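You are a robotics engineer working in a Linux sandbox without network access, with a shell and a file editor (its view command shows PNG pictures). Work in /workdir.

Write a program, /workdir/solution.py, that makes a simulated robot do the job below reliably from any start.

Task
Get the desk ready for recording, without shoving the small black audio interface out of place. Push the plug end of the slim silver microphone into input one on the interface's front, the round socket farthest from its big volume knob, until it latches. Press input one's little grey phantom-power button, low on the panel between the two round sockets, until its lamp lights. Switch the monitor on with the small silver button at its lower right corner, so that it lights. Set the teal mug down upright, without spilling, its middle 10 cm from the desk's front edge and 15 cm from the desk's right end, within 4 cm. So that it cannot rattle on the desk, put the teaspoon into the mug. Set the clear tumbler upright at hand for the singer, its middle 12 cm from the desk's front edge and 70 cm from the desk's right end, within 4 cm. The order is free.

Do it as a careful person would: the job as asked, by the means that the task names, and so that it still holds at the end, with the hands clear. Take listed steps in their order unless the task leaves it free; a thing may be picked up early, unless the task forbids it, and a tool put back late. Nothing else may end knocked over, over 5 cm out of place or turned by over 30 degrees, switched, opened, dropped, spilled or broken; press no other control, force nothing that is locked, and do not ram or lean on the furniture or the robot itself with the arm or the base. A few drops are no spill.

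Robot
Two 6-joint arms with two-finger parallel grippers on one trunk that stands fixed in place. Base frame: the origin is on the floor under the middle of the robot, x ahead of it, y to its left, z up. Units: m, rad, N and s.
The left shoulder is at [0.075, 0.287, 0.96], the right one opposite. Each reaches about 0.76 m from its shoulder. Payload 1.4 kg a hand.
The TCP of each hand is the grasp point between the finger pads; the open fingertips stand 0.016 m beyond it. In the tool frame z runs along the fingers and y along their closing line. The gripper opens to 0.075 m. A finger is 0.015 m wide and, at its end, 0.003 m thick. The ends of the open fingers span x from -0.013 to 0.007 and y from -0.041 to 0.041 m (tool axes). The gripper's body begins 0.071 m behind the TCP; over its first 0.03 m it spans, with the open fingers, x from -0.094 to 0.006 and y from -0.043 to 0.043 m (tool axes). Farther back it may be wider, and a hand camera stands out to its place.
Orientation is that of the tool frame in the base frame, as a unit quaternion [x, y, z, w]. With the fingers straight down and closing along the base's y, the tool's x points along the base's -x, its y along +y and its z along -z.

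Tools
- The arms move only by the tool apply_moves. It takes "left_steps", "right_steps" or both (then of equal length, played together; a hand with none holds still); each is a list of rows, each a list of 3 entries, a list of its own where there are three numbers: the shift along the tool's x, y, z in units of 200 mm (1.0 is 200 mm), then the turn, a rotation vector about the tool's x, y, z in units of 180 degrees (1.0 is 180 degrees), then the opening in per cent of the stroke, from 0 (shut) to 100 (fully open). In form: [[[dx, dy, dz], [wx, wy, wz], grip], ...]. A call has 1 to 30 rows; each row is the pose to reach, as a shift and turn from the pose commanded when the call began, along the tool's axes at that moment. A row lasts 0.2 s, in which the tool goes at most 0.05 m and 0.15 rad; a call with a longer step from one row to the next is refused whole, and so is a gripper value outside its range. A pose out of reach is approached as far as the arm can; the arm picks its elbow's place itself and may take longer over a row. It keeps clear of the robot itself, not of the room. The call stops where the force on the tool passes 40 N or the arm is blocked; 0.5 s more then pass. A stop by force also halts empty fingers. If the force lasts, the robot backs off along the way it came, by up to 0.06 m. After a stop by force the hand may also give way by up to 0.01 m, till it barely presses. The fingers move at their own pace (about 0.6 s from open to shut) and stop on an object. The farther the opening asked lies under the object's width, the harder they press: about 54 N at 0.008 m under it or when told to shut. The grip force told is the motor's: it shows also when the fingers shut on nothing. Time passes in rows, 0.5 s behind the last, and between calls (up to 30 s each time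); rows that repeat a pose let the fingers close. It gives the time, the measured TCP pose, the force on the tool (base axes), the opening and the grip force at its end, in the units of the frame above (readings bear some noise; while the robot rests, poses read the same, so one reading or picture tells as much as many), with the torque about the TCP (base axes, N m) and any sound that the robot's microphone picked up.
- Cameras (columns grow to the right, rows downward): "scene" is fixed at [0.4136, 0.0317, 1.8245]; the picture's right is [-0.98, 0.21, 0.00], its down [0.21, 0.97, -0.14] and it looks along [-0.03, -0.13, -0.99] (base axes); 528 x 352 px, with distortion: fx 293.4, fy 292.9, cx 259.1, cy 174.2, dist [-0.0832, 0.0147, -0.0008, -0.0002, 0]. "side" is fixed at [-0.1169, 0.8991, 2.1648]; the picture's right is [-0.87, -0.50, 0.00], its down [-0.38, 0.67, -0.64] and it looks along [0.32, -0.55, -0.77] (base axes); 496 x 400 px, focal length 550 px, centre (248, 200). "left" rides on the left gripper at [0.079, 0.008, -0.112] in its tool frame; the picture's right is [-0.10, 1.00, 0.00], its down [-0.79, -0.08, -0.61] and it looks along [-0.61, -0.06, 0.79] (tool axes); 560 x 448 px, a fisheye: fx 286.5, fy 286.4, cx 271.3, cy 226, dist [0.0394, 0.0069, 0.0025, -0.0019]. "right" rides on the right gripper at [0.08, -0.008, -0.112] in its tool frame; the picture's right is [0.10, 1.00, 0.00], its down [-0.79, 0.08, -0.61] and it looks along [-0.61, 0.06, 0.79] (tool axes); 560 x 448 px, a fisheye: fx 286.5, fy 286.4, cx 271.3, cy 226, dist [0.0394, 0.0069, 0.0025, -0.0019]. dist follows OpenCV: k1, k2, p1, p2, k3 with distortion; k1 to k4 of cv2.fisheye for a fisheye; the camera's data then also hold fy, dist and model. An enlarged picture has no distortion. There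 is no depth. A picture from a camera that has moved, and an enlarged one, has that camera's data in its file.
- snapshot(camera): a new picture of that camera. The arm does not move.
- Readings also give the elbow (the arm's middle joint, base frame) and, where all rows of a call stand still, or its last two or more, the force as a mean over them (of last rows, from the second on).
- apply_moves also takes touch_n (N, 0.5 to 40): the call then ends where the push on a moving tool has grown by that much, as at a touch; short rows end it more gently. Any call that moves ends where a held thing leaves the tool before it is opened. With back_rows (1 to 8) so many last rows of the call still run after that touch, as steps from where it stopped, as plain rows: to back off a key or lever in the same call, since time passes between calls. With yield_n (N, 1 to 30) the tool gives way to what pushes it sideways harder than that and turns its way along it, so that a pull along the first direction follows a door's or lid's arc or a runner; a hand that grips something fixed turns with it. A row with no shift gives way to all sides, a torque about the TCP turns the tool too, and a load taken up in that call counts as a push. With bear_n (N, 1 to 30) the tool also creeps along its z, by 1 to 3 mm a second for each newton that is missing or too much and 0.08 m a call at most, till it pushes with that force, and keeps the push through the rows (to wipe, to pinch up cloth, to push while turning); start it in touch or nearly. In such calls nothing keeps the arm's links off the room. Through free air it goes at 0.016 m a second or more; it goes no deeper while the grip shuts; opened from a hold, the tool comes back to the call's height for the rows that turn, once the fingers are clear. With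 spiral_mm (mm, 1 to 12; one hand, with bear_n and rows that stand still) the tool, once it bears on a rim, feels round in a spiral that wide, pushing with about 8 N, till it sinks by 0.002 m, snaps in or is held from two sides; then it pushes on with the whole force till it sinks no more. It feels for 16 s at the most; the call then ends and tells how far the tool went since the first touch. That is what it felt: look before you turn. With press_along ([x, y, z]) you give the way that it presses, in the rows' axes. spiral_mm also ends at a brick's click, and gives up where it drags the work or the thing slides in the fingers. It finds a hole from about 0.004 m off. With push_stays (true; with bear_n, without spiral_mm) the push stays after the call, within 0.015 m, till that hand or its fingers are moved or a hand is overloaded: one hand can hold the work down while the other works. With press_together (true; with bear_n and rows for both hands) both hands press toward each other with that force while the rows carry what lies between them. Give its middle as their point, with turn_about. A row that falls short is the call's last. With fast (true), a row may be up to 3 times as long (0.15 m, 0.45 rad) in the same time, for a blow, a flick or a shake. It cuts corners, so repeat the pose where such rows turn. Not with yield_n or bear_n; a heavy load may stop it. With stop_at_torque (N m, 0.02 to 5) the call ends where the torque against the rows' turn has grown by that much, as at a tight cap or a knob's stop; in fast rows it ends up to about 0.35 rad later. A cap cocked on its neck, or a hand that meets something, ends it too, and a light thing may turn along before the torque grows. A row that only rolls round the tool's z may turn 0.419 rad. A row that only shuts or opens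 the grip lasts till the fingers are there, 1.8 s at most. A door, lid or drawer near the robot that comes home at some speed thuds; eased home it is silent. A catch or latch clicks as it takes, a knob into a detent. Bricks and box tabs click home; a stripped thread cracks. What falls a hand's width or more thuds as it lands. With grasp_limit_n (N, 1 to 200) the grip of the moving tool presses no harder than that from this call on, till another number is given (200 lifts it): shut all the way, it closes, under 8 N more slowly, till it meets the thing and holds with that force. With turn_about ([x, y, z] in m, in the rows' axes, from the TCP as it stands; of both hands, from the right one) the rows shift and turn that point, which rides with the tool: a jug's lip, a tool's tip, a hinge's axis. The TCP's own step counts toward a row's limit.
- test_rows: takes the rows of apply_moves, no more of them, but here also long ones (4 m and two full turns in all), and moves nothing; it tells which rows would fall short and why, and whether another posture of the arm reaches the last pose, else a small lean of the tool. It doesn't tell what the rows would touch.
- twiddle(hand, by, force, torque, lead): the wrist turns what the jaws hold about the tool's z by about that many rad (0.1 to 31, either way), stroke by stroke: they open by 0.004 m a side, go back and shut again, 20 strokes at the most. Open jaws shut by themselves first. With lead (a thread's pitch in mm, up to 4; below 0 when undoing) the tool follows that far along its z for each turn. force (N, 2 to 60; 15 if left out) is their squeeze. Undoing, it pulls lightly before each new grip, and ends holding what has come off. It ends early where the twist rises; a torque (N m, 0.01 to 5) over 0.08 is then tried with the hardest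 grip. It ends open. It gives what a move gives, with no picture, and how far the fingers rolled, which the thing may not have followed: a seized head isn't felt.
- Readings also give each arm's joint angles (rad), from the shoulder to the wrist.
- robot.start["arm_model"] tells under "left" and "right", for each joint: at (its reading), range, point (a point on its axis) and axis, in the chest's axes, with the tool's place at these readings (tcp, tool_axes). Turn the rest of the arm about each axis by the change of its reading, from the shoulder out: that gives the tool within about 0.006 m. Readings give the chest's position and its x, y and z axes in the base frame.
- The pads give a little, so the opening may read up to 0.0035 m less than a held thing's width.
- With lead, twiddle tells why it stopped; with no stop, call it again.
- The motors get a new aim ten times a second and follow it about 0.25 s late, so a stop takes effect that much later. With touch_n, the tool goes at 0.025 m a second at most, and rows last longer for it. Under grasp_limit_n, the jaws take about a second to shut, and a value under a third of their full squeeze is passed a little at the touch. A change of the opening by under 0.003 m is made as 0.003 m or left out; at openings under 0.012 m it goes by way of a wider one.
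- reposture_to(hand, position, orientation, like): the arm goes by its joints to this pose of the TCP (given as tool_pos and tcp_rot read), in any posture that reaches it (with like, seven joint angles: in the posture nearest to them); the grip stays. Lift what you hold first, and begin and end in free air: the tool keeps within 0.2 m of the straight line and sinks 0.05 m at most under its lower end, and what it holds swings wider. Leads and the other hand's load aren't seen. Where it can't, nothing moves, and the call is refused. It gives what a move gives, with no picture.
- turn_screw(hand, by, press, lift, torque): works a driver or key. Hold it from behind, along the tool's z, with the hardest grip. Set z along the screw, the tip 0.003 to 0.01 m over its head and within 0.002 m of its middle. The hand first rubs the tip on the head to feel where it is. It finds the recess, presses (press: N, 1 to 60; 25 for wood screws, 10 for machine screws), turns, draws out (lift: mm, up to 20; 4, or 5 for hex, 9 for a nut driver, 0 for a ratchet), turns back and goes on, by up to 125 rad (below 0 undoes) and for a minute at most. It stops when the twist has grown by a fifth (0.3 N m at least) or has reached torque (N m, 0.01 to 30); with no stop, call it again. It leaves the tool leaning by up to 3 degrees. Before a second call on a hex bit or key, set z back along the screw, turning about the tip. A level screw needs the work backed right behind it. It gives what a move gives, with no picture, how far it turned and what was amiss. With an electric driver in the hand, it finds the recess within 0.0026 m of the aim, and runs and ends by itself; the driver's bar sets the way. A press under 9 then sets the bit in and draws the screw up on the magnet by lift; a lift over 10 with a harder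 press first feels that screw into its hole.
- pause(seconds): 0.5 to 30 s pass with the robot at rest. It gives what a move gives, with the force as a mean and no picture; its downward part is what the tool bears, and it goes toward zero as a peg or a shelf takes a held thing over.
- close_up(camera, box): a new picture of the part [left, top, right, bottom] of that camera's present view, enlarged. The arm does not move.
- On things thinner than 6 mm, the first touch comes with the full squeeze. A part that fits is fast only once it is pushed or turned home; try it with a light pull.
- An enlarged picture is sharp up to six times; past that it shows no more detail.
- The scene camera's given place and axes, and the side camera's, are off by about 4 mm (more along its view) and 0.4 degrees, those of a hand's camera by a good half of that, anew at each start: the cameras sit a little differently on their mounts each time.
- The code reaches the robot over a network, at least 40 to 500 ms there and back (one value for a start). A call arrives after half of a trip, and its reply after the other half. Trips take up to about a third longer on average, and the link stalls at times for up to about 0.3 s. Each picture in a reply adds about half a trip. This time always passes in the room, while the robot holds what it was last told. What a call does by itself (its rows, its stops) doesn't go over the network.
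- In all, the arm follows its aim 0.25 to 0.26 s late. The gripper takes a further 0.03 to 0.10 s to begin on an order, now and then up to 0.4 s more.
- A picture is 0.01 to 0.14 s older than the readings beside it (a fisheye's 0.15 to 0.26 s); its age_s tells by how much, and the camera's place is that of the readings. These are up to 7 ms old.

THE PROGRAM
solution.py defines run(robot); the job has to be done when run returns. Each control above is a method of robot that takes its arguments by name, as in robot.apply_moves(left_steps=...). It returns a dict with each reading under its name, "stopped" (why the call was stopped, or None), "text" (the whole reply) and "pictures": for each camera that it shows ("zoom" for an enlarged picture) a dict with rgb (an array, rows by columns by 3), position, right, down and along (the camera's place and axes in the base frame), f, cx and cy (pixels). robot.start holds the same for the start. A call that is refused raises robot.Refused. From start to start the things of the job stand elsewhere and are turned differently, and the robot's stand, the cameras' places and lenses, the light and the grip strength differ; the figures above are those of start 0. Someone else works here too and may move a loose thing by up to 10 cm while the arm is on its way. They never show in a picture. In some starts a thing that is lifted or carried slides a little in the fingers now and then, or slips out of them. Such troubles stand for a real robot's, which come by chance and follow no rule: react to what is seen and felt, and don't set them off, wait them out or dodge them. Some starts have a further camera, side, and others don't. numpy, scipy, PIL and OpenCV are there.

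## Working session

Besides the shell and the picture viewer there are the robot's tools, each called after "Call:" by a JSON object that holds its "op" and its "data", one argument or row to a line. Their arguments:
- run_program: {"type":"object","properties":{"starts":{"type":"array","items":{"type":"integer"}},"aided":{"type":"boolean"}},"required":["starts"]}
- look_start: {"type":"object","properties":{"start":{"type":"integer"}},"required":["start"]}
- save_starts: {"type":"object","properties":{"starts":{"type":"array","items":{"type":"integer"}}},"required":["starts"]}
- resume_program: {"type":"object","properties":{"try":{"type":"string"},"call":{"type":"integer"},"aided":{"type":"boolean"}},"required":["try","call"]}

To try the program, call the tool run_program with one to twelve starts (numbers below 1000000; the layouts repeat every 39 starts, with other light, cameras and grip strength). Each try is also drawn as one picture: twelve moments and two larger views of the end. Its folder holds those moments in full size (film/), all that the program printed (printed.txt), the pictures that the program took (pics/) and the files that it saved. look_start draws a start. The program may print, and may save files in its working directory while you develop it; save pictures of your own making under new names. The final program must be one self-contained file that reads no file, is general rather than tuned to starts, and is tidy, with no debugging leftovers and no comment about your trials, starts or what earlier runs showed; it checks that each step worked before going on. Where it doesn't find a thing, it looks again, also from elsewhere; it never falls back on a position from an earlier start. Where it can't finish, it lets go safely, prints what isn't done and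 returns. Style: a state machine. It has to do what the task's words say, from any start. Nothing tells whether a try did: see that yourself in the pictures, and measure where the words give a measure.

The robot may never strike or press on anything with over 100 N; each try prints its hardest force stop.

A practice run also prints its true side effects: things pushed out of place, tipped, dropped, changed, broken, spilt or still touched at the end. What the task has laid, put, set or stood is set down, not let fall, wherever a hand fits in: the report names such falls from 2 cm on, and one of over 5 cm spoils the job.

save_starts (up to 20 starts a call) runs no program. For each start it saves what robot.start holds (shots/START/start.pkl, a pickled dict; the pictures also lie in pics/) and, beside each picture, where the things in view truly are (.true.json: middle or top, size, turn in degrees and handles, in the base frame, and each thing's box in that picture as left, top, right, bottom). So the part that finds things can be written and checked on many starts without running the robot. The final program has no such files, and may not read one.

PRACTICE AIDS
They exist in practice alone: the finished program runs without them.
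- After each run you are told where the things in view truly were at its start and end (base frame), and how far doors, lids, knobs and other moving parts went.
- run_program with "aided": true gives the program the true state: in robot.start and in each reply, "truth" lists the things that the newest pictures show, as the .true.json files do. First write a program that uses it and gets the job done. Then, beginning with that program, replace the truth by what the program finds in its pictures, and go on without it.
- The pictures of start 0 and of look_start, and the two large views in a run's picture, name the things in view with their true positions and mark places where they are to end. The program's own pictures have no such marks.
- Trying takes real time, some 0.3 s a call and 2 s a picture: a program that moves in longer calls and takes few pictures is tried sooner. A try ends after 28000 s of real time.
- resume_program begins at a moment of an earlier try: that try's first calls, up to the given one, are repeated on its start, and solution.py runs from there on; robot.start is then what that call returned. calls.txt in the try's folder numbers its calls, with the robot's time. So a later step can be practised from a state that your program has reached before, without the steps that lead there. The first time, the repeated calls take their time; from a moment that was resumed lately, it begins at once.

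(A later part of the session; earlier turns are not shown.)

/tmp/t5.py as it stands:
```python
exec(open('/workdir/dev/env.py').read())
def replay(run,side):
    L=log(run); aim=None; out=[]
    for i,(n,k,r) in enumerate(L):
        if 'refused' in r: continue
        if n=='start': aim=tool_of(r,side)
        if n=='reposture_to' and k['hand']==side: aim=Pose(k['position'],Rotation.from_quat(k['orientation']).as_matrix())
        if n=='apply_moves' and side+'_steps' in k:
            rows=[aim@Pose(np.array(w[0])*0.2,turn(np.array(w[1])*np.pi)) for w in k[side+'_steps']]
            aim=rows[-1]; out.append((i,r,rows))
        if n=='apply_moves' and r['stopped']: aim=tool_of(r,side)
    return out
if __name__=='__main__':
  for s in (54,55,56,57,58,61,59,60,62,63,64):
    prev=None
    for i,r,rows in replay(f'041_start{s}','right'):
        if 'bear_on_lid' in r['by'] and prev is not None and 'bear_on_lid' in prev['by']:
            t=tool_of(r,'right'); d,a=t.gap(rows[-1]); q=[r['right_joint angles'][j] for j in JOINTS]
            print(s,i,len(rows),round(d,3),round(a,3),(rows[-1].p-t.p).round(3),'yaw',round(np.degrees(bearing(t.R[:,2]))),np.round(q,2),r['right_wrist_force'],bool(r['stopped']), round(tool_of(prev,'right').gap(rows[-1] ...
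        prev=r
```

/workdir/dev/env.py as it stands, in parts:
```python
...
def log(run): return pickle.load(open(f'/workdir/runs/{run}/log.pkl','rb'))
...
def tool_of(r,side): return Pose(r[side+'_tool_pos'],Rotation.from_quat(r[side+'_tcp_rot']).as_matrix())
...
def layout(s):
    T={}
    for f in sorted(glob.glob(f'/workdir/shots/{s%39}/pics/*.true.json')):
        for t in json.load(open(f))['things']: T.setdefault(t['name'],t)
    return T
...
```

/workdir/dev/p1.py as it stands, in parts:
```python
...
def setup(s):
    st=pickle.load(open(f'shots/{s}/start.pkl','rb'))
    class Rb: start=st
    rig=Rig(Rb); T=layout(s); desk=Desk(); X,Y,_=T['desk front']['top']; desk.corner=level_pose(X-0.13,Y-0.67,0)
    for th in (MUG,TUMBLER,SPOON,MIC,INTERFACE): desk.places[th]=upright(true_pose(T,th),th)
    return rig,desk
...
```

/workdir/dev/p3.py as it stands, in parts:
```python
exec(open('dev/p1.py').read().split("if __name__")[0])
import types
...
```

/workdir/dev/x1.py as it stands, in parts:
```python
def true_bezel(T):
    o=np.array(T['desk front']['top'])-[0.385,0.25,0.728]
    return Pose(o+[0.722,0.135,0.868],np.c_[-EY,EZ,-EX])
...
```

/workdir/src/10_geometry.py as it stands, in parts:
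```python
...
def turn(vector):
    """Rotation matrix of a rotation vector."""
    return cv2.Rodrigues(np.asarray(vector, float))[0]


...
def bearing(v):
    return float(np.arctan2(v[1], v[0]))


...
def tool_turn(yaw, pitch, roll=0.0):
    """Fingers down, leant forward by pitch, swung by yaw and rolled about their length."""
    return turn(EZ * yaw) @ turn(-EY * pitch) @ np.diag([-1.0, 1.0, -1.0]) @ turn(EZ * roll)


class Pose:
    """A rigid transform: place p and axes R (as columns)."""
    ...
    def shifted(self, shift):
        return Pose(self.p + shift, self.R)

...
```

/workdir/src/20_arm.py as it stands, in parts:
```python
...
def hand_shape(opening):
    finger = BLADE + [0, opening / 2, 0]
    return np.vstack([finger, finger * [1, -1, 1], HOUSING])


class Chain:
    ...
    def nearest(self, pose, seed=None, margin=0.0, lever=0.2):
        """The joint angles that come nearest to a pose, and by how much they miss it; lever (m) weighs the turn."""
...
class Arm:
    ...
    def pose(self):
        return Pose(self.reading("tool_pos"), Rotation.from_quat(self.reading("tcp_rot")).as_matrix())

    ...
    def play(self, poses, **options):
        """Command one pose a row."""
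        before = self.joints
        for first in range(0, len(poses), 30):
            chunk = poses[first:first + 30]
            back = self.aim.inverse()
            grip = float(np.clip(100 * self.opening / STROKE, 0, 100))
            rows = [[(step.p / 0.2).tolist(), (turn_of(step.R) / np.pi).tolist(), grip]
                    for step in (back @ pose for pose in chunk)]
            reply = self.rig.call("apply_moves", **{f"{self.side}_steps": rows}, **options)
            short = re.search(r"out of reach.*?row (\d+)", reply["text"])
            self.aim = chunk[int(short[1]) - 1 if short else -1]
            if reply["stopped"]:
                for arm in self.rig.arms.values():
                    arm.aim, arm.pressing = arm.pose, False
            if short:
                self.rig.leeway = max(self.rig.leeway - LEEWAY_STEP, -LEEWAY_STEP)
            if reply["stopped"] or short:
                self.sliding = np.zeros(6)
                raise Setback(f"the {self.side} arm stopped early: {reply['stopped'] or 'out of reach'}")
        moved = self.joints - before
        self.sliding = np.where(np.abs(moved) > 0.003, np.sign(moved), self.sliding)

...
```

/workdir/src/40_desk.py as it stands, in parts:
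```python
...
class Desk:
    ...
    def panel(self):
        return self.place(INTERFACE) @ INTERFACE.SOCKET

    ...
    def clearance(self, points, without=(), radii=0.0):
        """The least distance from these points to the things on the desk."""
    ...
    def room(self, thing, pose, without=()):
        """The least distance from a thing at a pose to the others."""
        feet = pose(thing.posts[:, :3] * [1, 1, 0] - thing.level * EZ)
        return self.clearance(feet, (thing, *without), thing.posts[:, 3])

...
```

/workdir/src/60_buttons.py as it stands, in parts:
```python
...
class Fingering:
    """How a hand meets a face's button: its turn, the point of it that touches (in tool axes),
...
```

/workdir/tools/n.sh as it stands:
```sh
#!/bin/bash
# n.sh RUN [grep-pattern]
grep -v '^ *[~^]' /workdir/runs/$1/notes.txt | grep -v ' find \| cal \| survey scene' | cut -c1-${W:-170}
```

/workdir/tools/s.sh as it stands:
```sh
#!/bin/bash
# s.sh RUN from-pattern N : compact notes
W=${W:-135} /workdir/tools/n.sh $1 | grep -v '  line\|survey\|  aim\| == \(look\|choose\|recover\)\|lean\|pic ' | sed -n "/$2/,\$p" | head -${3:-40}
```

```bash
cd /workdir && cat > /tmp/t6.py <<'E'
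exec(open('/tmp/t5.py').read().split("if __name__")[0])
exec(open('dev/p1.py').read().split("if __name__")[0])
def margin(arm,pose):
    x,y,z=(pose(HOUSING)-arm.chain.base).T
    beyond=np.array([x-0.10,arm.sign*y-0.13,z+0.059]); m=np.linalg.norm(np.maximum(beyond,0),axis=0)-BODY_MARGIN
    return round(m.min()*1e3,1),int(m.argmin())
if __name__=='__main__':
  rig,desk=setup(14); arm=rig.left
  for i,r,rows in replay('041_start53','left'):
    if 'out of reach' in r['text']:
        print(i,r['by'][2:5],[l for l in r['text'].split('\n') if 'out of reach' in l][0][:230],len(rows),[margin(arm,p) for p in rows[-5:]],rows[-1].p)
  for s in (9,10,14,20,21,32,35):
    rig,desk=setup(s); arm=rig.left; panel=desk.panel(); print(s,panel.p,round(np.degrees(bearing(-panel.R[:,2]))))
    for pitch in (70,65,60):
        o=[]
        for swing in (-8,-14,-20,-26,-32):
            R = tool_turn(bearing(-panel.R[:, 2]) + swing * DEGREE, pitch * DEGREE, -90 * DEGREE)
            f = Fingering(PANEL, R, [0.0015, PHANTOM_OPENING / 2 - 0.0003, TIP[2]], 0.013)
            t=[]
            for g in (0.045,0.035):
                P=f.at(panel,g).shifted(0.01*EZ); q,m=arm.chain.nearest(P); room=np.minimum(q-arm.chain.low,arm.chain.high-q)
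                t.append(f"{margin(arm,P)[0]:5.1f}/{room.min():.2f}j{room.argmin()}")
            o.append(' '.join(t))
        print('  ',pitch,' | '.join(o))
E
python3 /tmp/t6.py
```

```text
173 ['glide', 'follow', 'press_phantom'] left hand out of reach, approached as far as the arm can: row 5 (row 5: the arm would meet the robot's body; short by 0.005 m and 0.0 rad) 9 [(np.float64(-3.7), 29), (np.float64(-3.4), 29), (np.float64(-3.2), 29), (np.float64(-3.2), 29), (np.float64(-3.2), 29)] [0.3768 0.0503 0.7938]
183 ['glide', 'follow', 'press_phantom'] left hand out of reach, approached as far as the arm can: row 6 (row 6: the arm would meet the robot's body; short by 0.007 m and 0.0 rad) 9 [(np.float64(-3.4), 29), (np.float64(-2.9), 29), (np.float64(-2.7), 29), (np.float64(-2.7), 29), (np.float64(-2.7), 29)] [0.3772 0.0505 0.7954]
193 ['glide', 'follow', 'press_phantom'] left hand out of reach, approached as far as the arm can: row 6 (row 6: the arm would meet the robot's body; short by 0.007 m and 0.0 rad) 9 [(np.float64(-4.0), 29), (np.float64(-3.7), 29), (np.float64(-3.6), 29), (np.float64(-3.6), 29), (np.float64(-3.6), 29)] [0.3762 0.0512 0.7934]
203 ['glide', 'follow', 'press_phantom'] left hand out of reach, approached as far as the arm can: row 5 (row 5: the arm would meet the robot's body; short by 0.003 m and 0.0 rad) 9 [(np.float64(-3.5), 29), (np.float64(-3.1), 29), (np.float64(-2.9), 29), (np.float64(-2.9), 29), (np.float64(-2.9), 29)] [0.3771 0.0511 0.7948]
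234 ['glide', 'follow', 'press_phantom'] left hand out of reach, approached as far as the arm can: row 6 (row 6: the arm would meet the robot's body; short by 0.01 m and 0.0 rad) 9 [(np.float64(-4.6), 29), (np.float64(-4.2), 29), (np.float64(-4.0), 29), (np.float64(-4.0), 29), (np.float64(-4.0), 29)] [0.3758 0.0476 0.787 ]
246 ['glide', 'step_to', 'press'] left hand out of reach, approached as far as the arm can: row 2 (row 2: the arm would meet the robot's body; short by 0.004 m and 0.0 rad) 8 [(np.float64(13.1), 29), (np.float64(18.7), 29), (np.float64(22.5), 29), (np.float64(24.4), 29), (np.float64(24.4), 29)] [0.4038 0.0553 0.7603]
258 ['glide', 'step_to', 'press'] left hand out of reach, approached as far as the arm can: row 2 (row 2: the arm would meet the robot's body; short by 0.003 m and 0.0 rad) 8 [(np.float64(14.7), 29), (np.float64(20.7), 29), (np.float64(24.6), 29), (np.float64(26.6), 29), (np.float64(26.6), 29)] [0.4061 0.0524 0.7632]
9 [0.4315 0.0253 0.7565] 6
   70  -4.0/0.04j5   5.9/0.07j5 |  -1.3/0.15j5   8.6/0.17j5 |   3.7/0.11j3  13.6/0.13j3 |  10.9/0.04j3  20.9/0.06j3 |  20.4/0.00j3  30.4/0.03j3
   65   2.5/0.00j5  12.5/0.00j5 |   5.1/0.10j5  15.1/0.12j5 |  10.0/0.20j5  19.9/0.21j5 |  17.1/0.25j3  27.0/0.26j3 |  26.3/0.21j3  36.2/0.23j3
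   60   9.6/0.00j5  19.6/0.00j5 |  13.1/0.05j5  23.1/0.07j5 |  17.8/0.16j5  27.8/0.18j5 |  24.7/0.26j5  34.6/0.27j5 |  33.6/0.34j5  43.5/0.36j5
10 [0.4315 0.0753 0.7565] 6
   70  -3.6/0.12j3   6.3/0.13j3 |  -0.9/0.00j3   9.0/0.01j3 |   4.1/0.00j3  14.0/0.00j3 |  11.3/0.00j3  21.3/0.00j3 |  20.8/0.00j3  30.8/0.00j3
   65   2.9/0.07j5  12.9/0.09j5 |   5.5/0.17j5  15.5/0.19j5 |  10.4/0.13j3  20.3/0.15j3 |  17.5/0.08j3  27.4/0.11j3 |  26.7/0.06j3  36.6/0.09j3
   60  10.0/0.02j5  20.0/0.04j5 |  13.5/0.14j5  23.5/0.16j5 |  18.2/0.24j5  28.2/0.26j5 |  25.1/0.30j3  35.0/0.32j3 |  34.0/0.28j3  43.9/0.31j3
14 [0.4315 0.0753 0.7565] 6
   70  -4.0/0.12j3   5.9/0.13j3 |  -1.3/0.00j3   8.6/0.01j3 |   3.7/0.00j3  13.6/0.00j3 |  10.9/0.00j3  20.9/0.00j3 |  20.4/0.00j3  30.4/0.00j3
   65   2.5/0.06j5  12.5/0.09j5 |   5.1/0.17j5  15.1/0.19j5 |  10.0/0.13j3  19.9/0.15j3 |  17.1/0.08j3  27.0/0.10j3 |  26.3/0.06j3  36.2/0.09j3
   60   9.6/0.02j5  19.6/0.04j5 |  13.1/0.14j5  23.1/0.16j5 |  17.8/0.24j5  27.8/0.26j5 |  24.7/0.30j3  34.6/0.32j3 |  33.6/0.28j3  43.5/0.31j3
20 [0.4286 0.0145 0.7565] 11
   70  -4.8/0.00j5   5.0/0.00j5 |  -4.0/0.04j5   5.8/0.07j5 |  -0.9/0.15j5   8.9/0.17j5 |   4.4/0.16j3  14.3/0.16j3 |  12.1/0.09j3  21.9/0.10j3
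   65  -0.4/0.00j5   9.4/0.00j5 |   2.5/0.00j5  12.3/0.00j5 |   5.5/0.09j5  15.3/0.11j5 |  10.7/0.19j5  20.6/0.21j5 |  18.2/0.28j5  28.0/0.29j5
   60   5.6/0.00j5  15.4/0.00j5 |  10.3/0.00j5  20.1/0.00j5 |  13.5/0.05j5  23.3/0.07j5 |  18.6/0.16j5  28.4/0.17j5 |  25.8/0.25j5  35.6/0.27j5
21 [0.4315 0.0253 0.7565] 6
   70  -4.0/0.04j5   5.9/0.07j5 |  -1.3/0.15j5   8.6/0.17j5 |   3.7/0.11j3  13.6/0.12j3 |  10.9/0.04j3  20.9/0.06j3 |  20.4/0.00j3  30.4/0.03j3
   65   2.5/0.00j5  12.5/0.00j5 |   5.1/0.10j5  15.1/0.12j5 |  10.0/0.20j5  19.9/0.21j5 |  17.1/0.25j3  27.0/0.26j3 |  26.3/0.20j3  36.2/0.23j3
   60   9.6/0.00j5  19.6/0.00j5 |  13.1/0.05j5  23.1/0.07j5 |  17.8/0.16j5  27.8/0.18j5 |  24.7/0.26j5  34.6/0.27j5 |  33.6/0.34j5  43.5/0.36j5
32 [0.4315 0.0253 0.7565] 6
   70  -4.1/0.04j5   5.8/0.07j5 |  -1.4/0.15j5   8.5/0.17j5 |   3.6/0.11j3  13.5/0.13j3 |  10.8/0.04j3  20.8/0.06j3 |  20.3/0.00j3  30.3/0.03j3
   65   2.4/0.00j5  12.4/0.00j5 |   5.0/0.10j5  15.0/0.12j5 |   9.9/0.20j5  19.8/0.21j5 |  17.0/0.25j3  26.9/0.26j3 |  26.2/0.21j3  36.1/0.23j3
   60   9.5/0.00j5  19.5/0.00j5 |  13.0/0.05j5  23.0/0.07j5 |  17.7/0.16j5  27.7/0.18j5 |  24.6/0.26j5  34.5/0.27j5 |  33.5/0.34j5  43.4/0.36j5
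35 [0.4315 0.0253 0.7565] 6
   70  -3.8/0.04j5   6.1/0.07j5 |  -1.2/0.15j5   8.8/0.17j5 |   3.8/0.11j3  13.8/0.13j3 |  11.1/0.04j3  21.0/0.06j3 |  20.6/0.00j3  30.5/0.03j3
   65   2.7/0.00j5  12.6/0.00j5 |   5.3/0.10j5  15.2/0.12j5 |  10.1/0.20j5  20.1/0.21j5 |  17.2/0.25j3  27.2/0.26j3 |  26.4/0.21j3  36.4/0.23j3
   60   9.8/0.00j5  19.7/0.00j5 |  13.3/0.05j5  23.2/0.07j5 |  18.0/0.16j5  28.0/0.18j5 |  24.8/0.26j5  34.8/0.27j5 |  33.7/0.34j5  43.7/0.36j5
```

```bash
cd /workdir && tools/n.sh 041_start53 | grep '==\|SETBACK\|mic \|hold' | grep -v '== \(look\|choose\|recover\)' | cut -c1-110 | head -40; python3 - <<'E'
exec(open('/tmp/t5.py').read().split("if __name__")[0])
import os
for run in sorted(os.listdir('runs')):
    if run[:3] in('037','041'):
        for n,k,r in log(run):
            if 'press_phantom' in r.get('by',[]) and 'lean' in r['by']:
                t=tool_of(r,'left'); print(run,int(run.split('start')[1])%39,t.p.round(3),'pitch',round(np.degrees(np.arccos(-t.R[2,2]))),'yaw',round(np.degrees(bearing(t.R[:,2])))); break
E
```

```text
#0 t0 == prepare
#22 t24 == put_spoon_in_mug
#55 t99 == put_spoon_in_mug
#86 t159 == check_spoon
#97 t173 == set_mug
#115 t214 == check_spoon
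#126 t228 == switch_phantom_on
#126 t228 == fetch_microphone
#126 t228 == fetch_microphone
#129 t251 mic [ 0.4 7.5 -4.5] [ 9.  2.4 -2.2]
#157 t294 == switch_phantom_on
#157 t294 == switch_phantom_on
#170 t331 hold [-0.9 9.6 0.6] None
#174 t343 SETBACK the left arm stopped early: out of reach
#180 t353 == switch_phantom_on
#180 t353 == switch_phantom_on
#184 t375 SETBACK the left arm stopped early: out of reach
#190 t386 == switch_phantom_on
#190 t386 == switch_phantom_on
#194 t408 SETBACK the left arm stopped early: out of reach
#200 t418 == switch_phantom_on
#200 t418 == switch_phantom_on
#204 t440 SETBACK the left arm stopped early: out of reach
#218 t466 == switch_phantom_on
#231 t496 hold [-1.3 10.6 0.7] None
#235 t508 SETBACK the left arm stopped early: out of reach
#241 t518 == switch_phantom_on
#241 t518 == switch_phantom_on
#247 t542 SETBACK the left arm stopped early: out of reach
#253 t553 == switch_phantom_on
#253 t553 == switch_phantom_on
#259 t577 SETBACK the left arm stopped early: out of reach
#265 t587 == plug_in
#265 t587 == fetch_microphone
#265 t587 == fetch_microphone
#268 t610 mic [ 0.4 3.1 -3.7] [44.8 2.6 -0.9]
#292 t651 == plug_in
#295 t660 mic [ 1.9 2.4 -7.6] [ 9.8 2.6 -1.9]
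#343 t747 == set_tumbler
#368 t792 == switch_monitor_on
037_start45 6 [0.522 0.004 0.78 ] pitch 70 yaw -10
037_start46 7 [ 0.468 -0.009  0.785] pitch 70 yaw -2
037_start47 8 [ 0.47  -0.047  0.779] pitch 70 yaw -8
037_start49 10 [0.418 0.05  0.789] pitch 65 yaw -8
037_start51 12 [ 0.529 -0.044  0.765] pitch 70 yaw -5
037_start52 13 [0.477 0.008 0.772] pitch 70 yaw -8
041_start54 15 [0.521 0.003 0.779] pitch 70 yaw -8
041_start55 16 [ 0.47  -0.045  0.783] pitch 70 yaw -8
041_start56 17 [ 0.523 -0.043  0.782] pitch 70 yaw -9
041_start59 20 [ 0.421 -0.012  0.779] pitch 65 yaw -14
041_start60 21 [0.424 0.005 0.779] pitch 65 yaw -8
041_start62 23 [0.521 0.005 0.788] pitch 70 yaw -8
041_start63 24 [0.521 0.006 0.783] pitch 70 yaw -7
041_start64 25 [ 0.524 -0.047  0.779] pitch 70 yaw -5
```

```bash
cd /workdir && grep -n '^#15[0-9] ' runs/041_start53/notes.txt | grep -v '[~^]' | cut -c1-200 | head -20; sed -n 1,164p src/50_carrying.py
```

```text
85:#153 t294 realign [2.8 5.3 0. ]
86:#154 t294 survey scene interface [ 0.495 -0.005  0.778]y6
87:#155 t294 find the mug 0 0.885
88:#155 t294 survey scene mug [ 0.296 -0.207  0.823]y-102
89:#156 t294 find the tumbler 0 0.9
90:#156 t294 survey scene tumbler [0.432 0.399 0.82 ]y-10
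91:#157 t294 find the microphone 0 0.929
92:#157 t294 survey scene microphone [0.323 0.25  0.738]y2
93:#157 t294 == choose
94:#157 t294 == switch_phantom_on
95:#157 t294 == switch_phantom_on


# ---------------------------------------------------------------- carrying

PINCH_OPENING = 0.026


def look_in_hand(rig, arm, thing, grip):
    """Where a held thing sits in the tool's axes; grip is where it sat before."""
    if not arm.holds:
        raise Setback(f"{thing.name} is not in the hand")
    if thing is SPOON and arm.width < 0.003:
        return grip                               # it has rolled on edge, and shows no outline
    guess = arm.pose @ grip
    picture = rig.close_up(arm.side, guess(thing.posts[:, :3]), 0.012 + thing.posts[:, 3].max())
    pose, share = thing.held(picture, guess)
    note("held", thing, share, guess.inverse()(pose.p) * 1e3, np.degrees(turn_of(guess.R.T @ pose.R)).round(0), arm.width)
    if share < thing.least_held_share:
        raise Setback(f"{thing.name} has slipped in the hand")
    return arm.pose.inverse() @ pose


def low_way(desk, arm, thing, grip, start, end, without=()):
    """The lowest straight way for the hand that takes a held thing from one pose to another, or None."""
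    count = int(max(start.gap(end)[0] / 0.02, start.gap(end)[1] / 0.1)) + 2
    for height in (0.015, 0.035, 0.06, 0.09, 0.12):
        poses = [start.toward(end, share).shifted(height * EZ) for share in np.linspace(0, 1, count)]
        hands = [pose @ grip.inverse() for pose in poses]
        if all(desk.room(thing, pose, without) > 0.008 and desk.hand_room(hand, 0.02, (thing, *without)) > 0.008
               for pose, hand in zip(poses, hands)) and arm.reaches(*hands):
            return hands
    return None


def lay_down(arm, pose, opening):
    """Lower the hand onto a pose until it feels the desk, let the thing come to rest between the fingers, and rise."""
    arm.step_to(pose.shifted(0.012 * EZ))
    arm.touch_down(0.036)
    arm.relax()
    arm.grip(max(arm.width + 0.005, 0.012))
    arm.grip(opening)
    arm.glide(arm.aim.shifted(0.04 * EZ), speed=0.05)


def let_go(arm):
    """Lower whatever the hand still holds till it rests on something, and open."""
    with suppress(Setback):
        arm.glide(arm.aim.shifted(-0.012 * EZ), speed=0.03, rest=1)
        arm.touch_down(0.25, 0.005)
        arm.relax()
    arm.grip(arm.width + 0.02)
    arm.glide(arm.aim.shifted(0.04 * EZ), speed=0.05)


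# ---------------------------------------------------------------- the mug and the tumbler, pinched by their walls

def off_handle(vessel, tool):
    """Whether a grip, given in the vessel's axes, keeps clear of its handle."""
    return vessel is not MUG or abs(bearing(tool(TIP))) > 50 * DEGREE


def rim_grips(desk, arm, vessel):
    """Tool poses in the vessel's axes that pinch its wall, the handiest first."""
    pose = desk.place(vessel)
    natural, options = arm.outward(pose.p) - bearing(pose.R[:, 0]), []
    for swing in np.arange(-75, 76, 15):
        for pitch in (22, 10, 34, 0, 45):
            for side in (-1, 1):
                R = tool_turn(natural + swing * DEGREE, pitch * DEGREE)
                tool = Pose(side * vessel.wall * R[:, 1] - vessel.pinch * EZ - R @ TIP, R)
                room = desk.hand_room(pose @ tool, PINCH_OPENING, (vessel,))
                if room > 0.005 and all(off_handle(vessel, Pose(0 * EZ, turn(EZ * a)) @ tool) for a in (-0.3, 0.3)):
                    options.append((abs(swing) + 1.5 * abs(pitch - 22) + 3000 * max(0.025 - room, 0), tool))
    return [tool for _, tool in sorted(options, key=lambda option: option[0])]


def plan_move(rig, desk, vessel, spot):
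    """An arm and a grip that take a vessel's middle to a spot, and the pose that it ends in; or None."""
    start = desk.place(vessel)
    riders = (SPOON,) if vessel is MUG and desk.spoon_in_mug() else ()
    for arm in sorted(rig.arms.values(), key=lambda arm: flat_distance(arm.chain.base, spot)):
        for tool in rim_grips(desk, arm, vessel):
            if not arm.reaches(*((start @ tool).shifted(rise * EZ) for rise in (0, 0.04, 0.09))):
                continue
            for spin in (0.0, -0.4, 0.4, -0.8, 0.8):
                R = turn(EZ * spin) @ start.R
                end = Pose(spot - R @ vessel.middle, R)
                if (desk.room(vessel, end, riders) > 0.005 and arm.reaches(end @ tool, (end @ tool).shifted(0.05 * EZ))
                        and desk.hand_room(end @ tool, PINCH_OPENING, (vessel, *riders)) > 0.008):
                    way = low_way(desk, arm, vessel, tool.inverse(), start, end, riders)
                    if way:
                        return arm, tool, end, way
    return None


def pinch_vessel(rig, desk, arm, vessel, tool):
    """Close the fingers on its wall. Gives how far from its known place the hand has found it."""
    known = desk.places[vessel]
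    arm.opening = STROKE
    arm.travel((known @ tool).shifted(0.09 * EZ))
    seen = look_from_hand(rig, desk, arm, vessel)
    if not off_handle(vessel, seen.inverse() @ Pose(seen.p, known.R) @ tool):
        raise Setback(f"{vessel.name} has been turned")
    arm.opening = PINCH_OPENING
    arm.step_to(Pose(seen.p, known.R) @ tool.shifted(0.045 * EZ), speed=0.08)
    seen = Pose(look_at(rig, arm.side, vessel, seen, 0.012).p, known.R)
    arm.step_to(seen @ tool.shifted((vessel.pinch + 0.008) * EZ))
    arm.step_to(seen @ tool, speed=0.03)
    note("pinch", (seen @ tool).inverse()(arm.pose.p) * 1e3, (seen.p - known.p) * 1e3)
    if arm.pose.p[2] > (seen @ tool).p[2] + 0.008:
        raise Setback(f"the fingers do not get astride the wall of {vessel.name}")
    arm.poise()
    arm.grip(0.0, grasp_limit_n=45)
    return seen.p - known.p


def stand_vessel(arm, vessel, grip, start):
    """Set it down under the hand, as upright and as low as it stood at the start, and let go."""
    here = arm.pose @ grip
    down = Pose([*here.p[:2], start.p[2]], turn(EZ * (bearing(here.R[:, 0]) - bearing(start.R[:, 0]))) @ start.R)
    hand = down @ grip.inverse()
    arm.follow([hand.shifted(0.004 * EZ)], speed=0.025)
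    arm.lean(np.zeros(3), down.p, hand.shifted(-0.003 * EZ), speed=0.02)
    note("down", (arm.pose.p - hand.p) * 1e3)
    arm.grip(PINCH_OPENING)
    arm.glide(arm.aim.shifted((vessel.pinch + 0.025) * EZ), speed=0.05)


def move_vessel(rig, desk, vessel, plan):
    arm, tool, end, way = plan
    known = desk.places[vessel]
    offset = pinch_vessel(rig, desk, arm, vessel, tool)
    grip = tool.inverse()
    start = arm.pose @ grip
    try:
        grip = look_in_hand(rig, arm, vessel, grip)
        start = arm.pose @ grip
        # Most of the offset is the error of the camera and the arm, which holds at the other end too.
        shifts = np.linspace(offset, 0.75 * desk.offset + offset[2] * EZ, len(way))
        way = [hand.shifted(shift) for hand, shift in zip(way, shifts)]
        arm.lean(vessel.weight * EZ, start.p - 0.05 * EZ, speed=0.03)
        for _ in range(2):
            arm.step_to(way[0], speed=0.03)
        arm.follow(way, speed=0.07, spin=0.25, rest=1)
        desk.places[vessel] = end
        if vessel is MUG and desk.spoon_in_mug():
            desk.places[SPOON] = end @ known.inverse() @ desk.places[SPOON]
        grip = look_in_hand(rig, arm, vessel, grip)
    finally:
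        arm.pressing = arm.holds
        if arm.holds:
            stand_vessel(arm, vessel, grip, start)


def plan_making_room(rig, desk, possible):
    """A vessel, and a plan to move it, after which possible(desk) would be true; or None."""
    steps = sorted(product((0.0, 0.05, 0.1), (0.0, -0.05, 0.05, -0.1, 0.1)), key=lambda step: np.hypot(*step))
    for (ahead, aside), vessel in product(steps, GOALS):
        if vessel in desk.places:
            spot = desk.goal(vessel) + desk.corner.R @ [ahead, aside, 0]
            plan = desk.margin(spot) > 0.06 and plan_move(rig, desk, vessel, spot)
            if plan and possible(desk.imagined(vessel, plan[2])):
                return vessel, plan
    return None
```

```bash
cd /workdir && grep -n 'corner\|realign' runs/041_start53/notes.txt | head -8; cat > /tmp/t7.py <<'E'
exec(open('/tmp/t6.py').read().split("if __name__=='__main__':\n  rig")[0])
rig,desk=setup(14); arm=rig.left
print({k.name:v.p for k,v in desk.places.items()})
desk.places[INTERFACE]=Pose([0.495,-0.005,0.778],turn(EZ*D(6))); desk.places[MIC]=Pose([0.323,0.25,0.738],turn(EZ*D(2))); desk.places[TUMBLER]=Pose([0.432,0.399,0.82],np.eye(3))
desk.places[MUG]=Pose([0.296,-0.207,0.823],np.eye(3)); del desk.places[SPOON]
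panel=desk.panel(); print(panel.p)
for pitch in (70,65,60):
    o=[]
    for swing in (-8,-14,-20,-26,-32):
        R = tool_turn(bearing(-panel.R[:, 2]) + swing * DEGREE, pitch * DEGREE, -90 * DEGREE)
        f = Fingering(PANEL, R, [0.0015, PHANTOM_OPENING / 2 - 0.0003, TIP[2]], 0.013)
        gate = f.at(panel, 0.04).shifted(0.03 * EZ - 0.06 * panel.R[:, 0])
        t=[]
        for P in (f.at(panel,0),f.at(panel,0.045),gate):
            q,m=arm.chain.nearest(P); room=np.minimum(q-arm.chain.low,arm.chain.high-q)
            t.append(f"{margin(arm,P)[0]:5.1f}/{room.min():.2f}j{room.argmin()}/{desk.clearance(P(hand_shape(0.055)),(INTERFACE,))*1e3:.0f}")
        print(pitch,swing,' '.join(t))
E
python3 /tmp/t7.py; cat src/45_survey.py
```

```text
6:#18 t24 corner scene [ 0.199 -0.371  0.728]y0
22:#50 t99 realign [0.6 1.7 0. ]
46:#93 t173 realign [1.469 1.442 0.  ]
67:#122 t228 realign [2.6 1.5 0. ]
85:#153 t294 realign [2.8 5.3 0. ]
179:#290 t651 realign [3. 6.8 0. ]
208:#340 t747 realign [3.9 8. 0. ]
223:#365 t792 realign [4.1 6.5 0. ]
{'the mug': array([ 0.43  , -0.1862,  0.823 ]), 'the tumbler': array([0.435, 0.401, 0.82 ]), 'the teaspoon': array([ 0.242, -0.021,  0.735]), 'the microphone': array([0.282, 0.25 , 0.738]), 'the interface': array([ 0.505, -0.007,  0.778])}
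[0.4215 0.0773 0.7565]
70 -8  30.8/0.10j3/83 -14.0/0.07j3/86 -14.0/0.00j3/51
70 -14  33.4/0.01j3/75 -11.3/0.00j3/78 -12.6/0.00j3/48
70 -20  38.4/0.00j3/66  -6.3/0.00j3/71  -7.6/0.00j3/46
70 -26  45.7/0.00j3/61   0.9/0.00j3/66  -0.4/0.00j3/45
70 -32  55.2/0.00j3/59  10.4/0.00j3/61   9.1/0.00j3/44
65 -8  37.3/0.14j5/85  -7.5/0.05j5/88  -8.7/0.12j3/58
65 -14  39.9/0.22j3/77  -4.9/0.15j3/80  -6.1/0.02j3/55
65 -20  44.7/0.16j3/71  -0.0/0.05j3/74  -1.3/0.00j3/53
65 -26  51.8/0.13j3/66   7.1/0.00j3/68   5.8/0.00j3/53
65 -32  61.0/0.13j3/62  16.3/0.00j3/65  15.0/0.00j3/52
60 -8  44.4/0.10j5/87  -0.4/0.00j5/90  -1.7/0.13j5/65
60 -14  47.9/0.20j5/80   3.1/0.12j5/83   5.0/0.21j2/62
60 -20  52.6/0.30j5/74   7.8/0.23j5/77  13.7/0.20j2/61
60 -26  59.4/0.33j3/69  14.7/0.22j3/72  19.3/0.21j3/60
60 -32  68.3/0.33j3/66  23.6/0.20j3/69  26.9/0.22j3/60


# ---------------------------------------------------------------- looking at the desk

def upright(pose, thing):
    """The pose of a thing that rests on the desk, without its tilt and height errors."""
    return level_pose(*pose.p[:2], thing.level, bearing(pose.R[:, 0]))


def look_at(rig, camera, thing, pose, reach=0.035):
    """A resting thing's pose, from an enlarged picture of the place where it should be."""
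    picture = rig.close_up(camera, pose(thing.posts[:, :3]), reach + thing.posts[:, 3].max())
    return thing.find(picture, pose, reach, slack=int(camera in rig.arms))


def look_from_hand(rig, desk, arm, thing):
    """The pose of the thing that a hand has come to take. One that is not as it was seen needs a new plan."""
    known = desk.places[thing]
    seen = look_at(rig, arm.side, thing, known)
    if len(thing.yaws) > 1 and abs(wrap(bearing(seen.R[:, 0]) - bearing(known.R[:, 0]))) > 0.25:
        raise Setback(f"{thing.name} has been turned")
    desk.offset = np.r_[np.clip((seen.p - known.p)[:2], -0.02, 0.02), 0.0]
    return seen


def realign(rig, desk):
    """Draw all known places, and the scene camera with them, halfway to where a hand last found a thing."""
    shift, desk.offset = desk.offset / 2, np.zeros(3)
    if shift.any():
        rig.scene_error = rig.scene_error + shift
        note("realign", rig.scene_error * 1e3)
        desk.corner = desk.corner.shifted(shift)
        desk.places = {thing: pose.shifted(shift) for thing, pose in desk.places.items()}


def calibrate(rig, arm):
    """Find where the hand's camera sits, by the open fingertips; against another background if need be."""
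    for swing in (0.0, 0.25, -0.25, 0.5):
        arm.opening = STROKE
        arm.glide(arm.rest_pose.nudged(np.r_[0, 0, 0, 0, 0, -arm.sign * swing]), rest=3)
        picture = rig.close_up(arm.side, arm.pose([[0.005, -0.04, 0.013], [0.005, 0.04, 0.013]]), 0.016)
        offset = camera_offset(picture, arm.pose, arm.width)
        note("cal", arm.side, swing, offset)
        if offset is not None:
            arm.mount = arm.mount.shifted(offset)
            break
    arm.glide(arm.rest_pose)


class Overview:
    """What one camera sees of the desk. Its wide pictures are taken only when they are needed."""

    def __init__(self, rig, camera):
        self.rig, self.camera, self.taken = rig, camera, []

    @property
    def pictures(self):
        if not self.taken:
            middle, (depth, width) = WITHIN_REACH
            for y in (-0.65 * width, 0.0, 0.65 * width):
                with suppress(Setback):
                    box = [[dx, y + dy, z] for dx in (-depth, depth) for dy in (-0.23, 0.23) for z in (0, 0.09)]
                    self.taken.append(self.rig.close_up(self.camera, middle(box)))
        return self.taken

    def candidates(self, thing, area, last_seen):
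        if last_seen is not None:
            yield last_seen
        tried, slack = [], int(self.camera in self.rig.arms)
        trials = [trial for picture in self.pictures for trial in thing.roughly(picture, area, slack)]
        for _, pose in sorted(trials, key=lambda trial: -trial[0]):
            if all(flat_distance(pose.p, place) > 0.02 for place in tried):
                tried.append(pose.p)
                yield pose

    def seek(self, thing, area, last_seen):
        for pose in self.candidates(thing, area, last_seen):
            with suppress(Setback):
                return upright(look_at(self.rig, self.camera, thing, pose), thing)
        return None


class HandOverview(Overview):
    """What a raised hand sees. From so far its camera errs by centimetres, so it goes near what it finds."""

    def __init__(self, rig, arm):
        super().__init__(rig, arm.side)
        self.arm, self.lookout = arm, Pose([0.30, arm.sign * 0.2, DESK_HEIGHT + 0.30], tool_turn(0, 30 * DEGREE))

    def seek(self, thing, area, last_seen):
        self.arm.opening = STROKE
        self.arm.travel(self.lookout)
        pose = super().seek(thing, area, last_seen)
        if pose is not None and thing is not INTERFACE:
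            with suppress(Setback):
                look_down_on(self.arm, [*pose.p[:2], DESK_HEIGHT + 0.16])
                pose = upright(look_at(self.rig, self.camera, thing, pose, 0.06), thing)
        return pose


def look_down_on(arm, point, swing=0.0):
    """Take the open hand to a point, turned so that its camera shows what lies under it."""
    poses = (Pose(point, tool_turn(arm.outward(point) + swing, pitch * DEGREE)) for pitch in (15, 0, 30))
    lookout = next((pose for pose in poses if arm.reaches(pose)), None)
    if lookout is None:
        raise Setback(f"the {arm.side} hand cannot get over {np.round(point, 2)}")
    arm.opening = STROKE
    arm.travel(lookout)


def fixed_views(rig):
    return [Overview(rig, camera) for camera in ("scene", "side") if camera in rig.robot.start["pictures"]]


def hand_views(rig):
    for arm in (rig.right, rig.left):
        yield HandOverview(rig, arm)
        arm.park()


def survey(desk, things, views):
    """Find these things anew, and once the desk's corner. Gives what no view shows, which is forgotten."""
    missing = {thing: desk.places.pop(thing, None) for thing in things}
    for view in views:
        for thing, last_seen in list(missing.items()):
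            pose = view.seek(thing, desk.front_part(), last_seen)
            note("survey", view.camera, thing, pose)
            if pose is not None:
                desk.places[thing] = pose
                del missing[thing]
            if thing is INTERFACE and desk.corner is None and pose is not None:
                try:
                    desk.corner = desk_corner(view.pictures, pose([-0.15, 0, 0]))
                    note("corner", view.camera, desk.corner)
                except Setback:
                    missing[INTERFACE] = pose
        if not missing:
            break
    return list(missing)
```

```bash
cd /workdir && tools/s.sh 041_start58 'switch_monitor' 16; tools/s.sh 036_start11 'switch_monitor' 14; python3 - <<'E'
exec(open('/tmp/t5.py').read().split("if __name__")[0])
exec(open('dev/p1.py').read().split("if __name__")[0])
for run in ('036_start11',):
    for n,k,r in log(run):
        if 'switch_monitor_on' in r.get('by',[]) and 'left_tool_pos' in r and n=='apply_moves':
            print(r['by'][2:5],r['left_tool_pos'],np.array(r['left_joint angles'])[JOINTS],r['left_wrist_force'],r['stopped'])
rig,desk=setup(19); arm=rig.left; print(np.array(rig.robot.start['arm_model']['left']['range'])[JOINTS]); arm.chain.low[2]=0.0
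B=true_bezel(layout(19)); print(B.p, np.degrees(bearing(-B.R[:,2])))
for pitch in (78,84,90,96,102):
    for sw in (0,-5,-10,5):
        f=Fingering(BEZEL, tool_turn(bearing(-B.R[:, 2])+D(sw), pitch * DEGREE), TIP, 0.028)
        print(pitch,sw,[ (round(arm.chain.nearest(f.at(B,g))[0][2],2),round(arm.chain.nearest(f.at(B,g))[1]*1e3)) for g in (0.01,0,-0.005,-0.01,-0.015,-0.02)])
E
```

```text
#503 t984 == switch_monitor_on
#506 t995 bezel [467.3 551.2 130.8]
#508 t1000 bezel [474.9 551.4 133.2]
#508 t1000 lamp 64 179
#513 t1008 gap [-0.1 1.6 26.5]
#518 t1019 out [ -1. -11.7 36.4]
#519 t1020 SETBACK the left arm cannot reach [0.81 0.14 0.86]
#527 t1031 == switch_monitor_on
#530 t1043 bezel [467.6 551. 130.6]
#532 t1048 bezel [475.1 551.1 133.1]
#532 t1048 lamp 65 182
#537 t1056 gap [ 0.2 -0. 27.6]
#538 t1058 out [ -1.5 -13.3 38.4]
#539 t1060 SETBACK the left arm cannot reach [0.81 0.14 0.86]
#547 t1070 == switch_monitor_on
#550 t1082 bezel [467.5 551.7 130.5]
#219 t358 == switch_monitor_on
#222 t366 bezel [469.5 551.6 134.5]
#224 t370 bezel [473.6 559. 138.7]
#224 t370 lamp 58 170
#229 t377 gap [-0.2 0.3 27.8]
#230 t380 press 0 [-0.887 -0.749 -1.321] <box [0.65, -0.053, 0.763] y-85.0 t90>
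#231 t381 press 1 [-0.9 -0.7 -1.5] <box [0.65, -0.053, 0.763] y-85.0 t90>
#232 t384 out [ 1.4 -7.9 37.1]
#235 t387 lamp 171 191
#242 t397 == finish
#242 t397 end real 673 cpu 26.4
['glide', 'travel', 'find_bezel'] [0.5926, 0.1797, 0.965] [0.278 0.44  1.613 0.143 1.798 0.168] [3.6, -1.4, 2.2] None
['glide', 'travel', 'find_bezel'] [0.5922, 0.1789, 0.9648] [0.279 0.44  1.613 0.143 1.798 0.168] [-1.9, -0.2, 1.1] None
['glide', 'follow', 'switch_monitor_on'] [0.7356, 0.1447, 0.8591] [ 0.237  1.15   1.363 -0.932  1.616 -0.002] [-5.9, 1.0, 2.6] None
['glide', 'step_to', 'press'] [0.7683, 0.1492, 0.868] [ 0.216  1.243  1.127 -0.805  1.599 -0.002] [-6.1, 0.3, 1.3] None
['glide', 'run_up', 'line_up'] [0.7691, 0.1462, 0.8658] [ 0.222  1.251  1.112 -0.791  1.604 -0.016] [-8.9, 2.1, 3.8] None
['run_up', 'line_up', 'press'] [0.7811, 0.148, 0.8672] [ 0.211  1.302  1.004 -0.737  1.59  -0.005] [-7.5, 0.5, 2.3] None
['glide', 'aim_joints', 'lean'] [0.8098, 0.1431, 0.8662] [ 0.211  1.496  0.595 -0.52   1.588 -0.005] [-9.5, 1.7, 1.2] None
['glide', 'aim_joints', 'lean'] [0.81, 0.1431, 0.8662] [ 0.211  1.497  0.593 -0.518  1.588 -0.003] [-8.2, 0.9, 2.5] None
['glide', 'step_to', 'draw_back'] [0.7717, 0.1482, 0.8593] [ 0.215  1.272  1.082 -0.77   1.59  -0.003] [7.0, -1.1, -3.5] None
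['glide', 'step_to', 'switch_monitor_on'] [0.7452, 0.1554, 0.8667] [ 0.215  1.155  1.321 -0.906  1.599  0.003] [4.2, 0.0, -2.0] None
['glide', 'switch_monitor_on', 'switch_monitor_on'] [0.6786, 0.1696, 0.9025] [ 0.215  0.866  1.772 -1.072  1.599  0.003] [5.4, -0.7, -1.6] None
[[-2.5831  3.0194]
 [-1.5359  2.0595]
 [ 0.0349  3.0543]
 [-1.5359  1.5359]
 [ 0.0349  3.1067]
 [-2.0595  2.0595]]
[0.822 0.135 0.868] -11.172677005051053
78 0 [(np.float64(0.65), 0), (np.float64(0.37), 0), (np.float64(0.31), 11), (np.float64(0.4), 13), (np.float64(0.14), 19), (np.float64(0.11), 24)]
78 -5 [(np.float64(0.65), 0), (np.float64(0.33), 0), (np.float64(0.34), 13), (np.float64(0.4), 13), (np.float64(0.13), 20), (np.float64(0.11), 24)]
78 -10 [(np.float64(0.6), 0), (np.float64(0.4), 2), (np.float64(0.0), 7), (np.float64(0.17), 18), (np.float64(0.12), 22), (np.float64(0.11), 26)]
78 5 [(np.float64(0.63), 0), (np.float64(0.24), 0), (np.float64(0.2), 66), (np.float64(0.08), 14), (np.float64(0.13), 20), (np.float64(0.11), 25)]
84 0 [(np.float64(0.79), 0), (np.float64(0.62), 0), (np.float64(0.5), 0), (np.float64(0.28), 1), (np.float64(0.0), 6), (np.float64(0.41), 14)]
84 -5 [(np.float64(0.78), 0), (np.float64(0.61), 0), (np.float64(0.48), 0), (np.float64(0.23), 2), (np.float64(0.0), 6), (np.float64(0.41), 14)]
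84 -10 [(np.float64(0.75), 0), (np.float64(0.56), 0), (np.float64(0.4), 0), (np.float64(0.33), 10), (np.float64(0.43), 11), (np.float64(0.4), 17)]
84 5 [(np.float64(0.77), 0), (np.float64(0.6), 0), (np.float64(0.46), 0), (np.float64(0.2), 5), (np.float64(0.24), 7), (np.float64(0.41), 15)]
90 0 [(np.float64(0.85), 0), (np.float64(0.7), 0), (np.float64(0.6), 0), (np.float64(0.47), 0), (np.float64(0.38), 1), (np.float64(0.27), 51)]
90 -5 [(np.float64(0.84), 0), (np.float64(0.69), 0), (np.float64(0.59), 0), (np.float64(0.46), 0), (np.float64(0.05), 2), (np.float64(0.26), 65)]
90 -10 [(np.float64(0.81), 0), (np.float64(0.65), 0), (np.float64(0.54), 0), (np.float64(0.35), 0), (np.float64(0.24), 31), (np.float64(0.0), 11)]
90 5 [(np.float64(0.83), 0), (np.float64(0.68), 0), (np.float64(0.58), 0), (np.float64(0.43), 0), (np.float64(0.26), 5), (np.float64(0.29), 62)]
96 0 [(np.float64(0.84), 0), (np.float64(0.7), 0), (np.float64(0.6), 0), (np.float64(0.47), 0), (np.float64(0.31), 1), (np.float64(0.63), 6)]
96 -5 [(np.float64(0.84), 0), (np.float64(0.69), 0), (np.float64(0.59), 0), (np.float64(0.45), 0), (np.float64(0.03), 2), (np.float64(0.0), 7)]
96 -10 [(np.float64(0.8), 0), (np.float64(0.64), 0), (np.float64(0.53), 0), (np.float64(0.33), 0), (np.float64(0.57), 5), (np.float64(0.08), 13)]
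96 5 [(np.float64(0.83), 0), (np.float64(0.67), 0), (np.float64(0.57), 0), (np.float64(0.42), 0), (np.float64(0.21), 9), (np.float64(0.34), 34)]
102 0 [(np.float64(0.78), 0), (np.float64(0.61), 0), (np.float64(0.49), 0), (np.float64(0.22), 1), (np.float64(0.25), 50), (np.float64(0.4), 14)]
102 -5 [(np.float64(0.77), 0), (np.float64(0.6), 0), (np.float64(0.47), 0), (np.float64(0.11), 2), (np.float64(0.62), 6), (np.float64(0.4), 15)]
102 -10 [(np.float64(0.73), 0), (np.float64(0.54), 0), (np.float64(0.37), 0), (np.float64(0.62), 4), (np.float64(0.4), 12), (np.float64(0.4), 17)]
102 5 [(np.float64(0.76), 0), (np.float64(0.58), 0), (np.float64(0.44), 0), (np.float64(0.0), 2), (np.float64(0.33), 31), (np.float64(0.4), 16)]
```

```bash
cd /workdir && python3 - <<'E'
exec(open('/tmp/t5.py').read().split("if __name__")[0])
import os
for run in sorted(os.listdir('runs')):
    if not os.path.exists(f'runs/{run}/log.pkl') or int(run[:3])<30: continue
    try: L=log(run)
    except Exception as e: continue
    for i,(n,k,r) in enumerate(L):
        if 'left_tool_pos' in r and n=='apply_moves':
            q=np.array(r['left_joint angles'])[JOINTS]
            if q[2]<0.72 or ('switch_monitor_on' in r.get('by',[]) and r['stopped']): print(run,i,r['by'][2:5],r['left_tool_pos'],q,r['left_wrist_force'],r.get('left_mean force'),(r['stopped'] or '')[:100])
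E
```

```text
036_start11 230 ['glide', 'aim_joints', 'lean'] [0.8098, 0.1431, 0.8662] [ 0.211  1.496  0.595 -0.52   1.588 -0.005] [-9.5, 1.7, 1.2] [-10.69, 1.96, 2.97] 
036_start11 231 ['glide', 'aim_joints', 'lean'] [0.81, 0.1431, 0.8662] [ 0.211  1.497  0.593 -0.518  1.588 -0.003] [-8.2, 0.9, 2.5] [-8.11, 1.36, 2.04] 
```

```bash
cd /workdir && ls runs | tr '\n' ' '; echo; for r in $(ls runs | grep '^03[1-5]'); do if [ -f runs/$r/notes.txt ]; then grep -l 'switch_monitor' runs/$r/notes.txt; fi; done; grep -h '  ! ' runs/03[1-6]*/notes.txt | grep -v 'click\|snap' | cut -c1-260 | head -20
```

```text
003_start5 004_start0 005_start0 005_start3 006_start0 007_start0 007_start11 008_start0 009_start5 010_start0 011_start3 012_start3 013_start0 013_start4 014_start0 015_start0 015_start2 015_start3 015_start4 015_start5 015_start9 016_start0 016_start3 017_start0 018_start0 019_start0 020_start0 021_start0 022_start0 023_start0 024_start0 025_start10 025_start14 025_start17 025_start24 025_start26 025_start27 025_start3 025_start30 025_start33 025_start36 025_start5 025_start6 026_start0 027_start0 028_start0 029_start2 030_start0 031_start9 032_start1 032_start9 033_start0 033_start1 033_start2 033_start5 034_start0 034_start4 035_start1 035_start10 035_start11 035_start9 036_start1 036_start10 036_start11 036_start9 037_start45 037_start46 037_start47 037_start49 037_start51 037_start52 038_start0 039_start0 040_start0 041_start53 041_start54 041_start55 041_start56 041_start57 041_start58 041_start59 041_start60 041_start61 041_start62 041_start63 041_start64 042_start53 043_start53 044_start53 
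runs/032_start1/notes.txt
runs/032_start9/notes.txt
runs/035_start1/notes.txt
runs/035_start10/notes.txt
runs/035_start9/notes.txt
#392 t647   !  stopped in row 4 (right hand): the force on the tool passed its limit at 40 N (the readings are from after the stop); the commanded pose is now the measured one ['glide', 'press', 'press_phantom', 'switch_phantom_on']
#121 t196   !  stopped in row 2 (right hand): the force on the tool passed its limit at 40 N (the readings are from after the stop); the commanded pose is now the measured one ['glide', 'travel', 'steady_interface', 'switch_phantom_on']
#122 t197   !  stopped in row 2 (right hand): the force on the tool passed its limit at 40 N (the readings are from after the stop); the commanded pose is now the measured one ['glide', 'travel', 'park', 'clear_away']
#123 t198   !  stopped in row 2 (right hand): the force on the tool passed its limit at 40 N (the readings are from after the stop); the commanded pose is now the measured one ['glide', 'travel', 'park', 'clear_away']
#124 t199   !  stopped in row 2 (right hand): the force on the tool passed its limit at 40 N (the readings are from after the stop); the commanded pose is now the measured one ['glide', 'travel', 'park', 'clear_away']
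#125 t200   !  stopped in row 2 (right hand): the force on the tool passed its limit at 40 N (the readings are from after the stop); the commanded pose is now the measured one ['glide', 'travel', 'park', 'clear_away']
#126 t202   !  stopped in row 2 (right hand): the force on the tool passed its limit at 40 N (the readings are from after the stop); the commanded pose is now the measured one ['glide', 'travel', 'park', 'clear_away']
#127 t203   !  stopped in row 2 (right hand): the force on the tool passed its limit at 40 N (the readings are from after the stop); the commanded pose is now the measured one ['glide', 'travel', 'park', 'clear_away']
#128 t204   !  stopped in row 2 (right hand): the force on the tool passed its limit at 40 N (the readings are from after the stop); the commanded pose is now the measured one ['glide', 'travel', 'park', 'clear_away']
#129 t205   !  stopped in row 2 (right hand): the force on the tool passed its limit at 40 N (the readings are from after the stop); the commanded pose is now the measured one ['glide', 'travel', 'park', 'clear_away']
#130 t206   !  stopped in row 2 (right hand): the force on the tool passed its limit at 40 N (the readings are from after the stop); the commanded pose is now the measured one ['glide', 'travel', 'park', 'clear_away']
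#131 t207   !  stopped in row 2 (right hand): the force on the tool passed its limit at 40 N (the readings are from after the stop); the commanded pose is now the measured one ['glide', 'travel', 'park', 'clear_away']
#132 t208   !  stopped in row 2 (right hand): the force on the tool passed its limit at 40 N (the readings are from after the stop); the commanded pose is now the measured one ['glide', 'travel', 'park', 'clear_away']
#133 t209   !  stopped in row 2 (right hand): the force on the tool passed its limit at 40 N (the readings are from after the stop); the commanded pose is now the measured one ['glide', 'travel', 'park', 'clear_away']
#134 t210   !  stopped in row 2 (right hand): the force on the tool passed its limit at 40 N (the readings are from after the stop); the commanded pose is now the measured one ['glide', 'travel', 'park', 'clear_away']
#135 t212   !  stopped in row 2 (right hand): the force on the tool passed its limit at 40 N (the readings are from after the stop); the commanded pose is now the measured one ['glide', 'travel', 'park', 'clear_away']
#136 t213   !  stopped in row 2 (right hand): the force on the tool passed its limit at 40 N (the readings are from after the stop); the commanded pose is now the measured one ['glide', 'travel', 'park', 'clear_away']
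#137 t214   !  stopped in row 2 (right hand): the force on the tool passed its limit at 40 N (the readings are from after the stop); the commanded pose is now the measured one ['glide', 'travel', 'park', 'clear_away']
#138 t215   !  stopped in row 3 (right hand): the force on the tool passed its limit at 40 N (the readings are from after the stop); the commanded pose is now the measured one ['glide', 'travel', 'park', 'clear_away']
#139 t216   !  stopped in row 3 (right hand): the force on the tool passed its limit at 40 N (the readings are from after the stop); the commanded pose is now the measured one ['glide', 'travel', 'park', 'clear_away']
```

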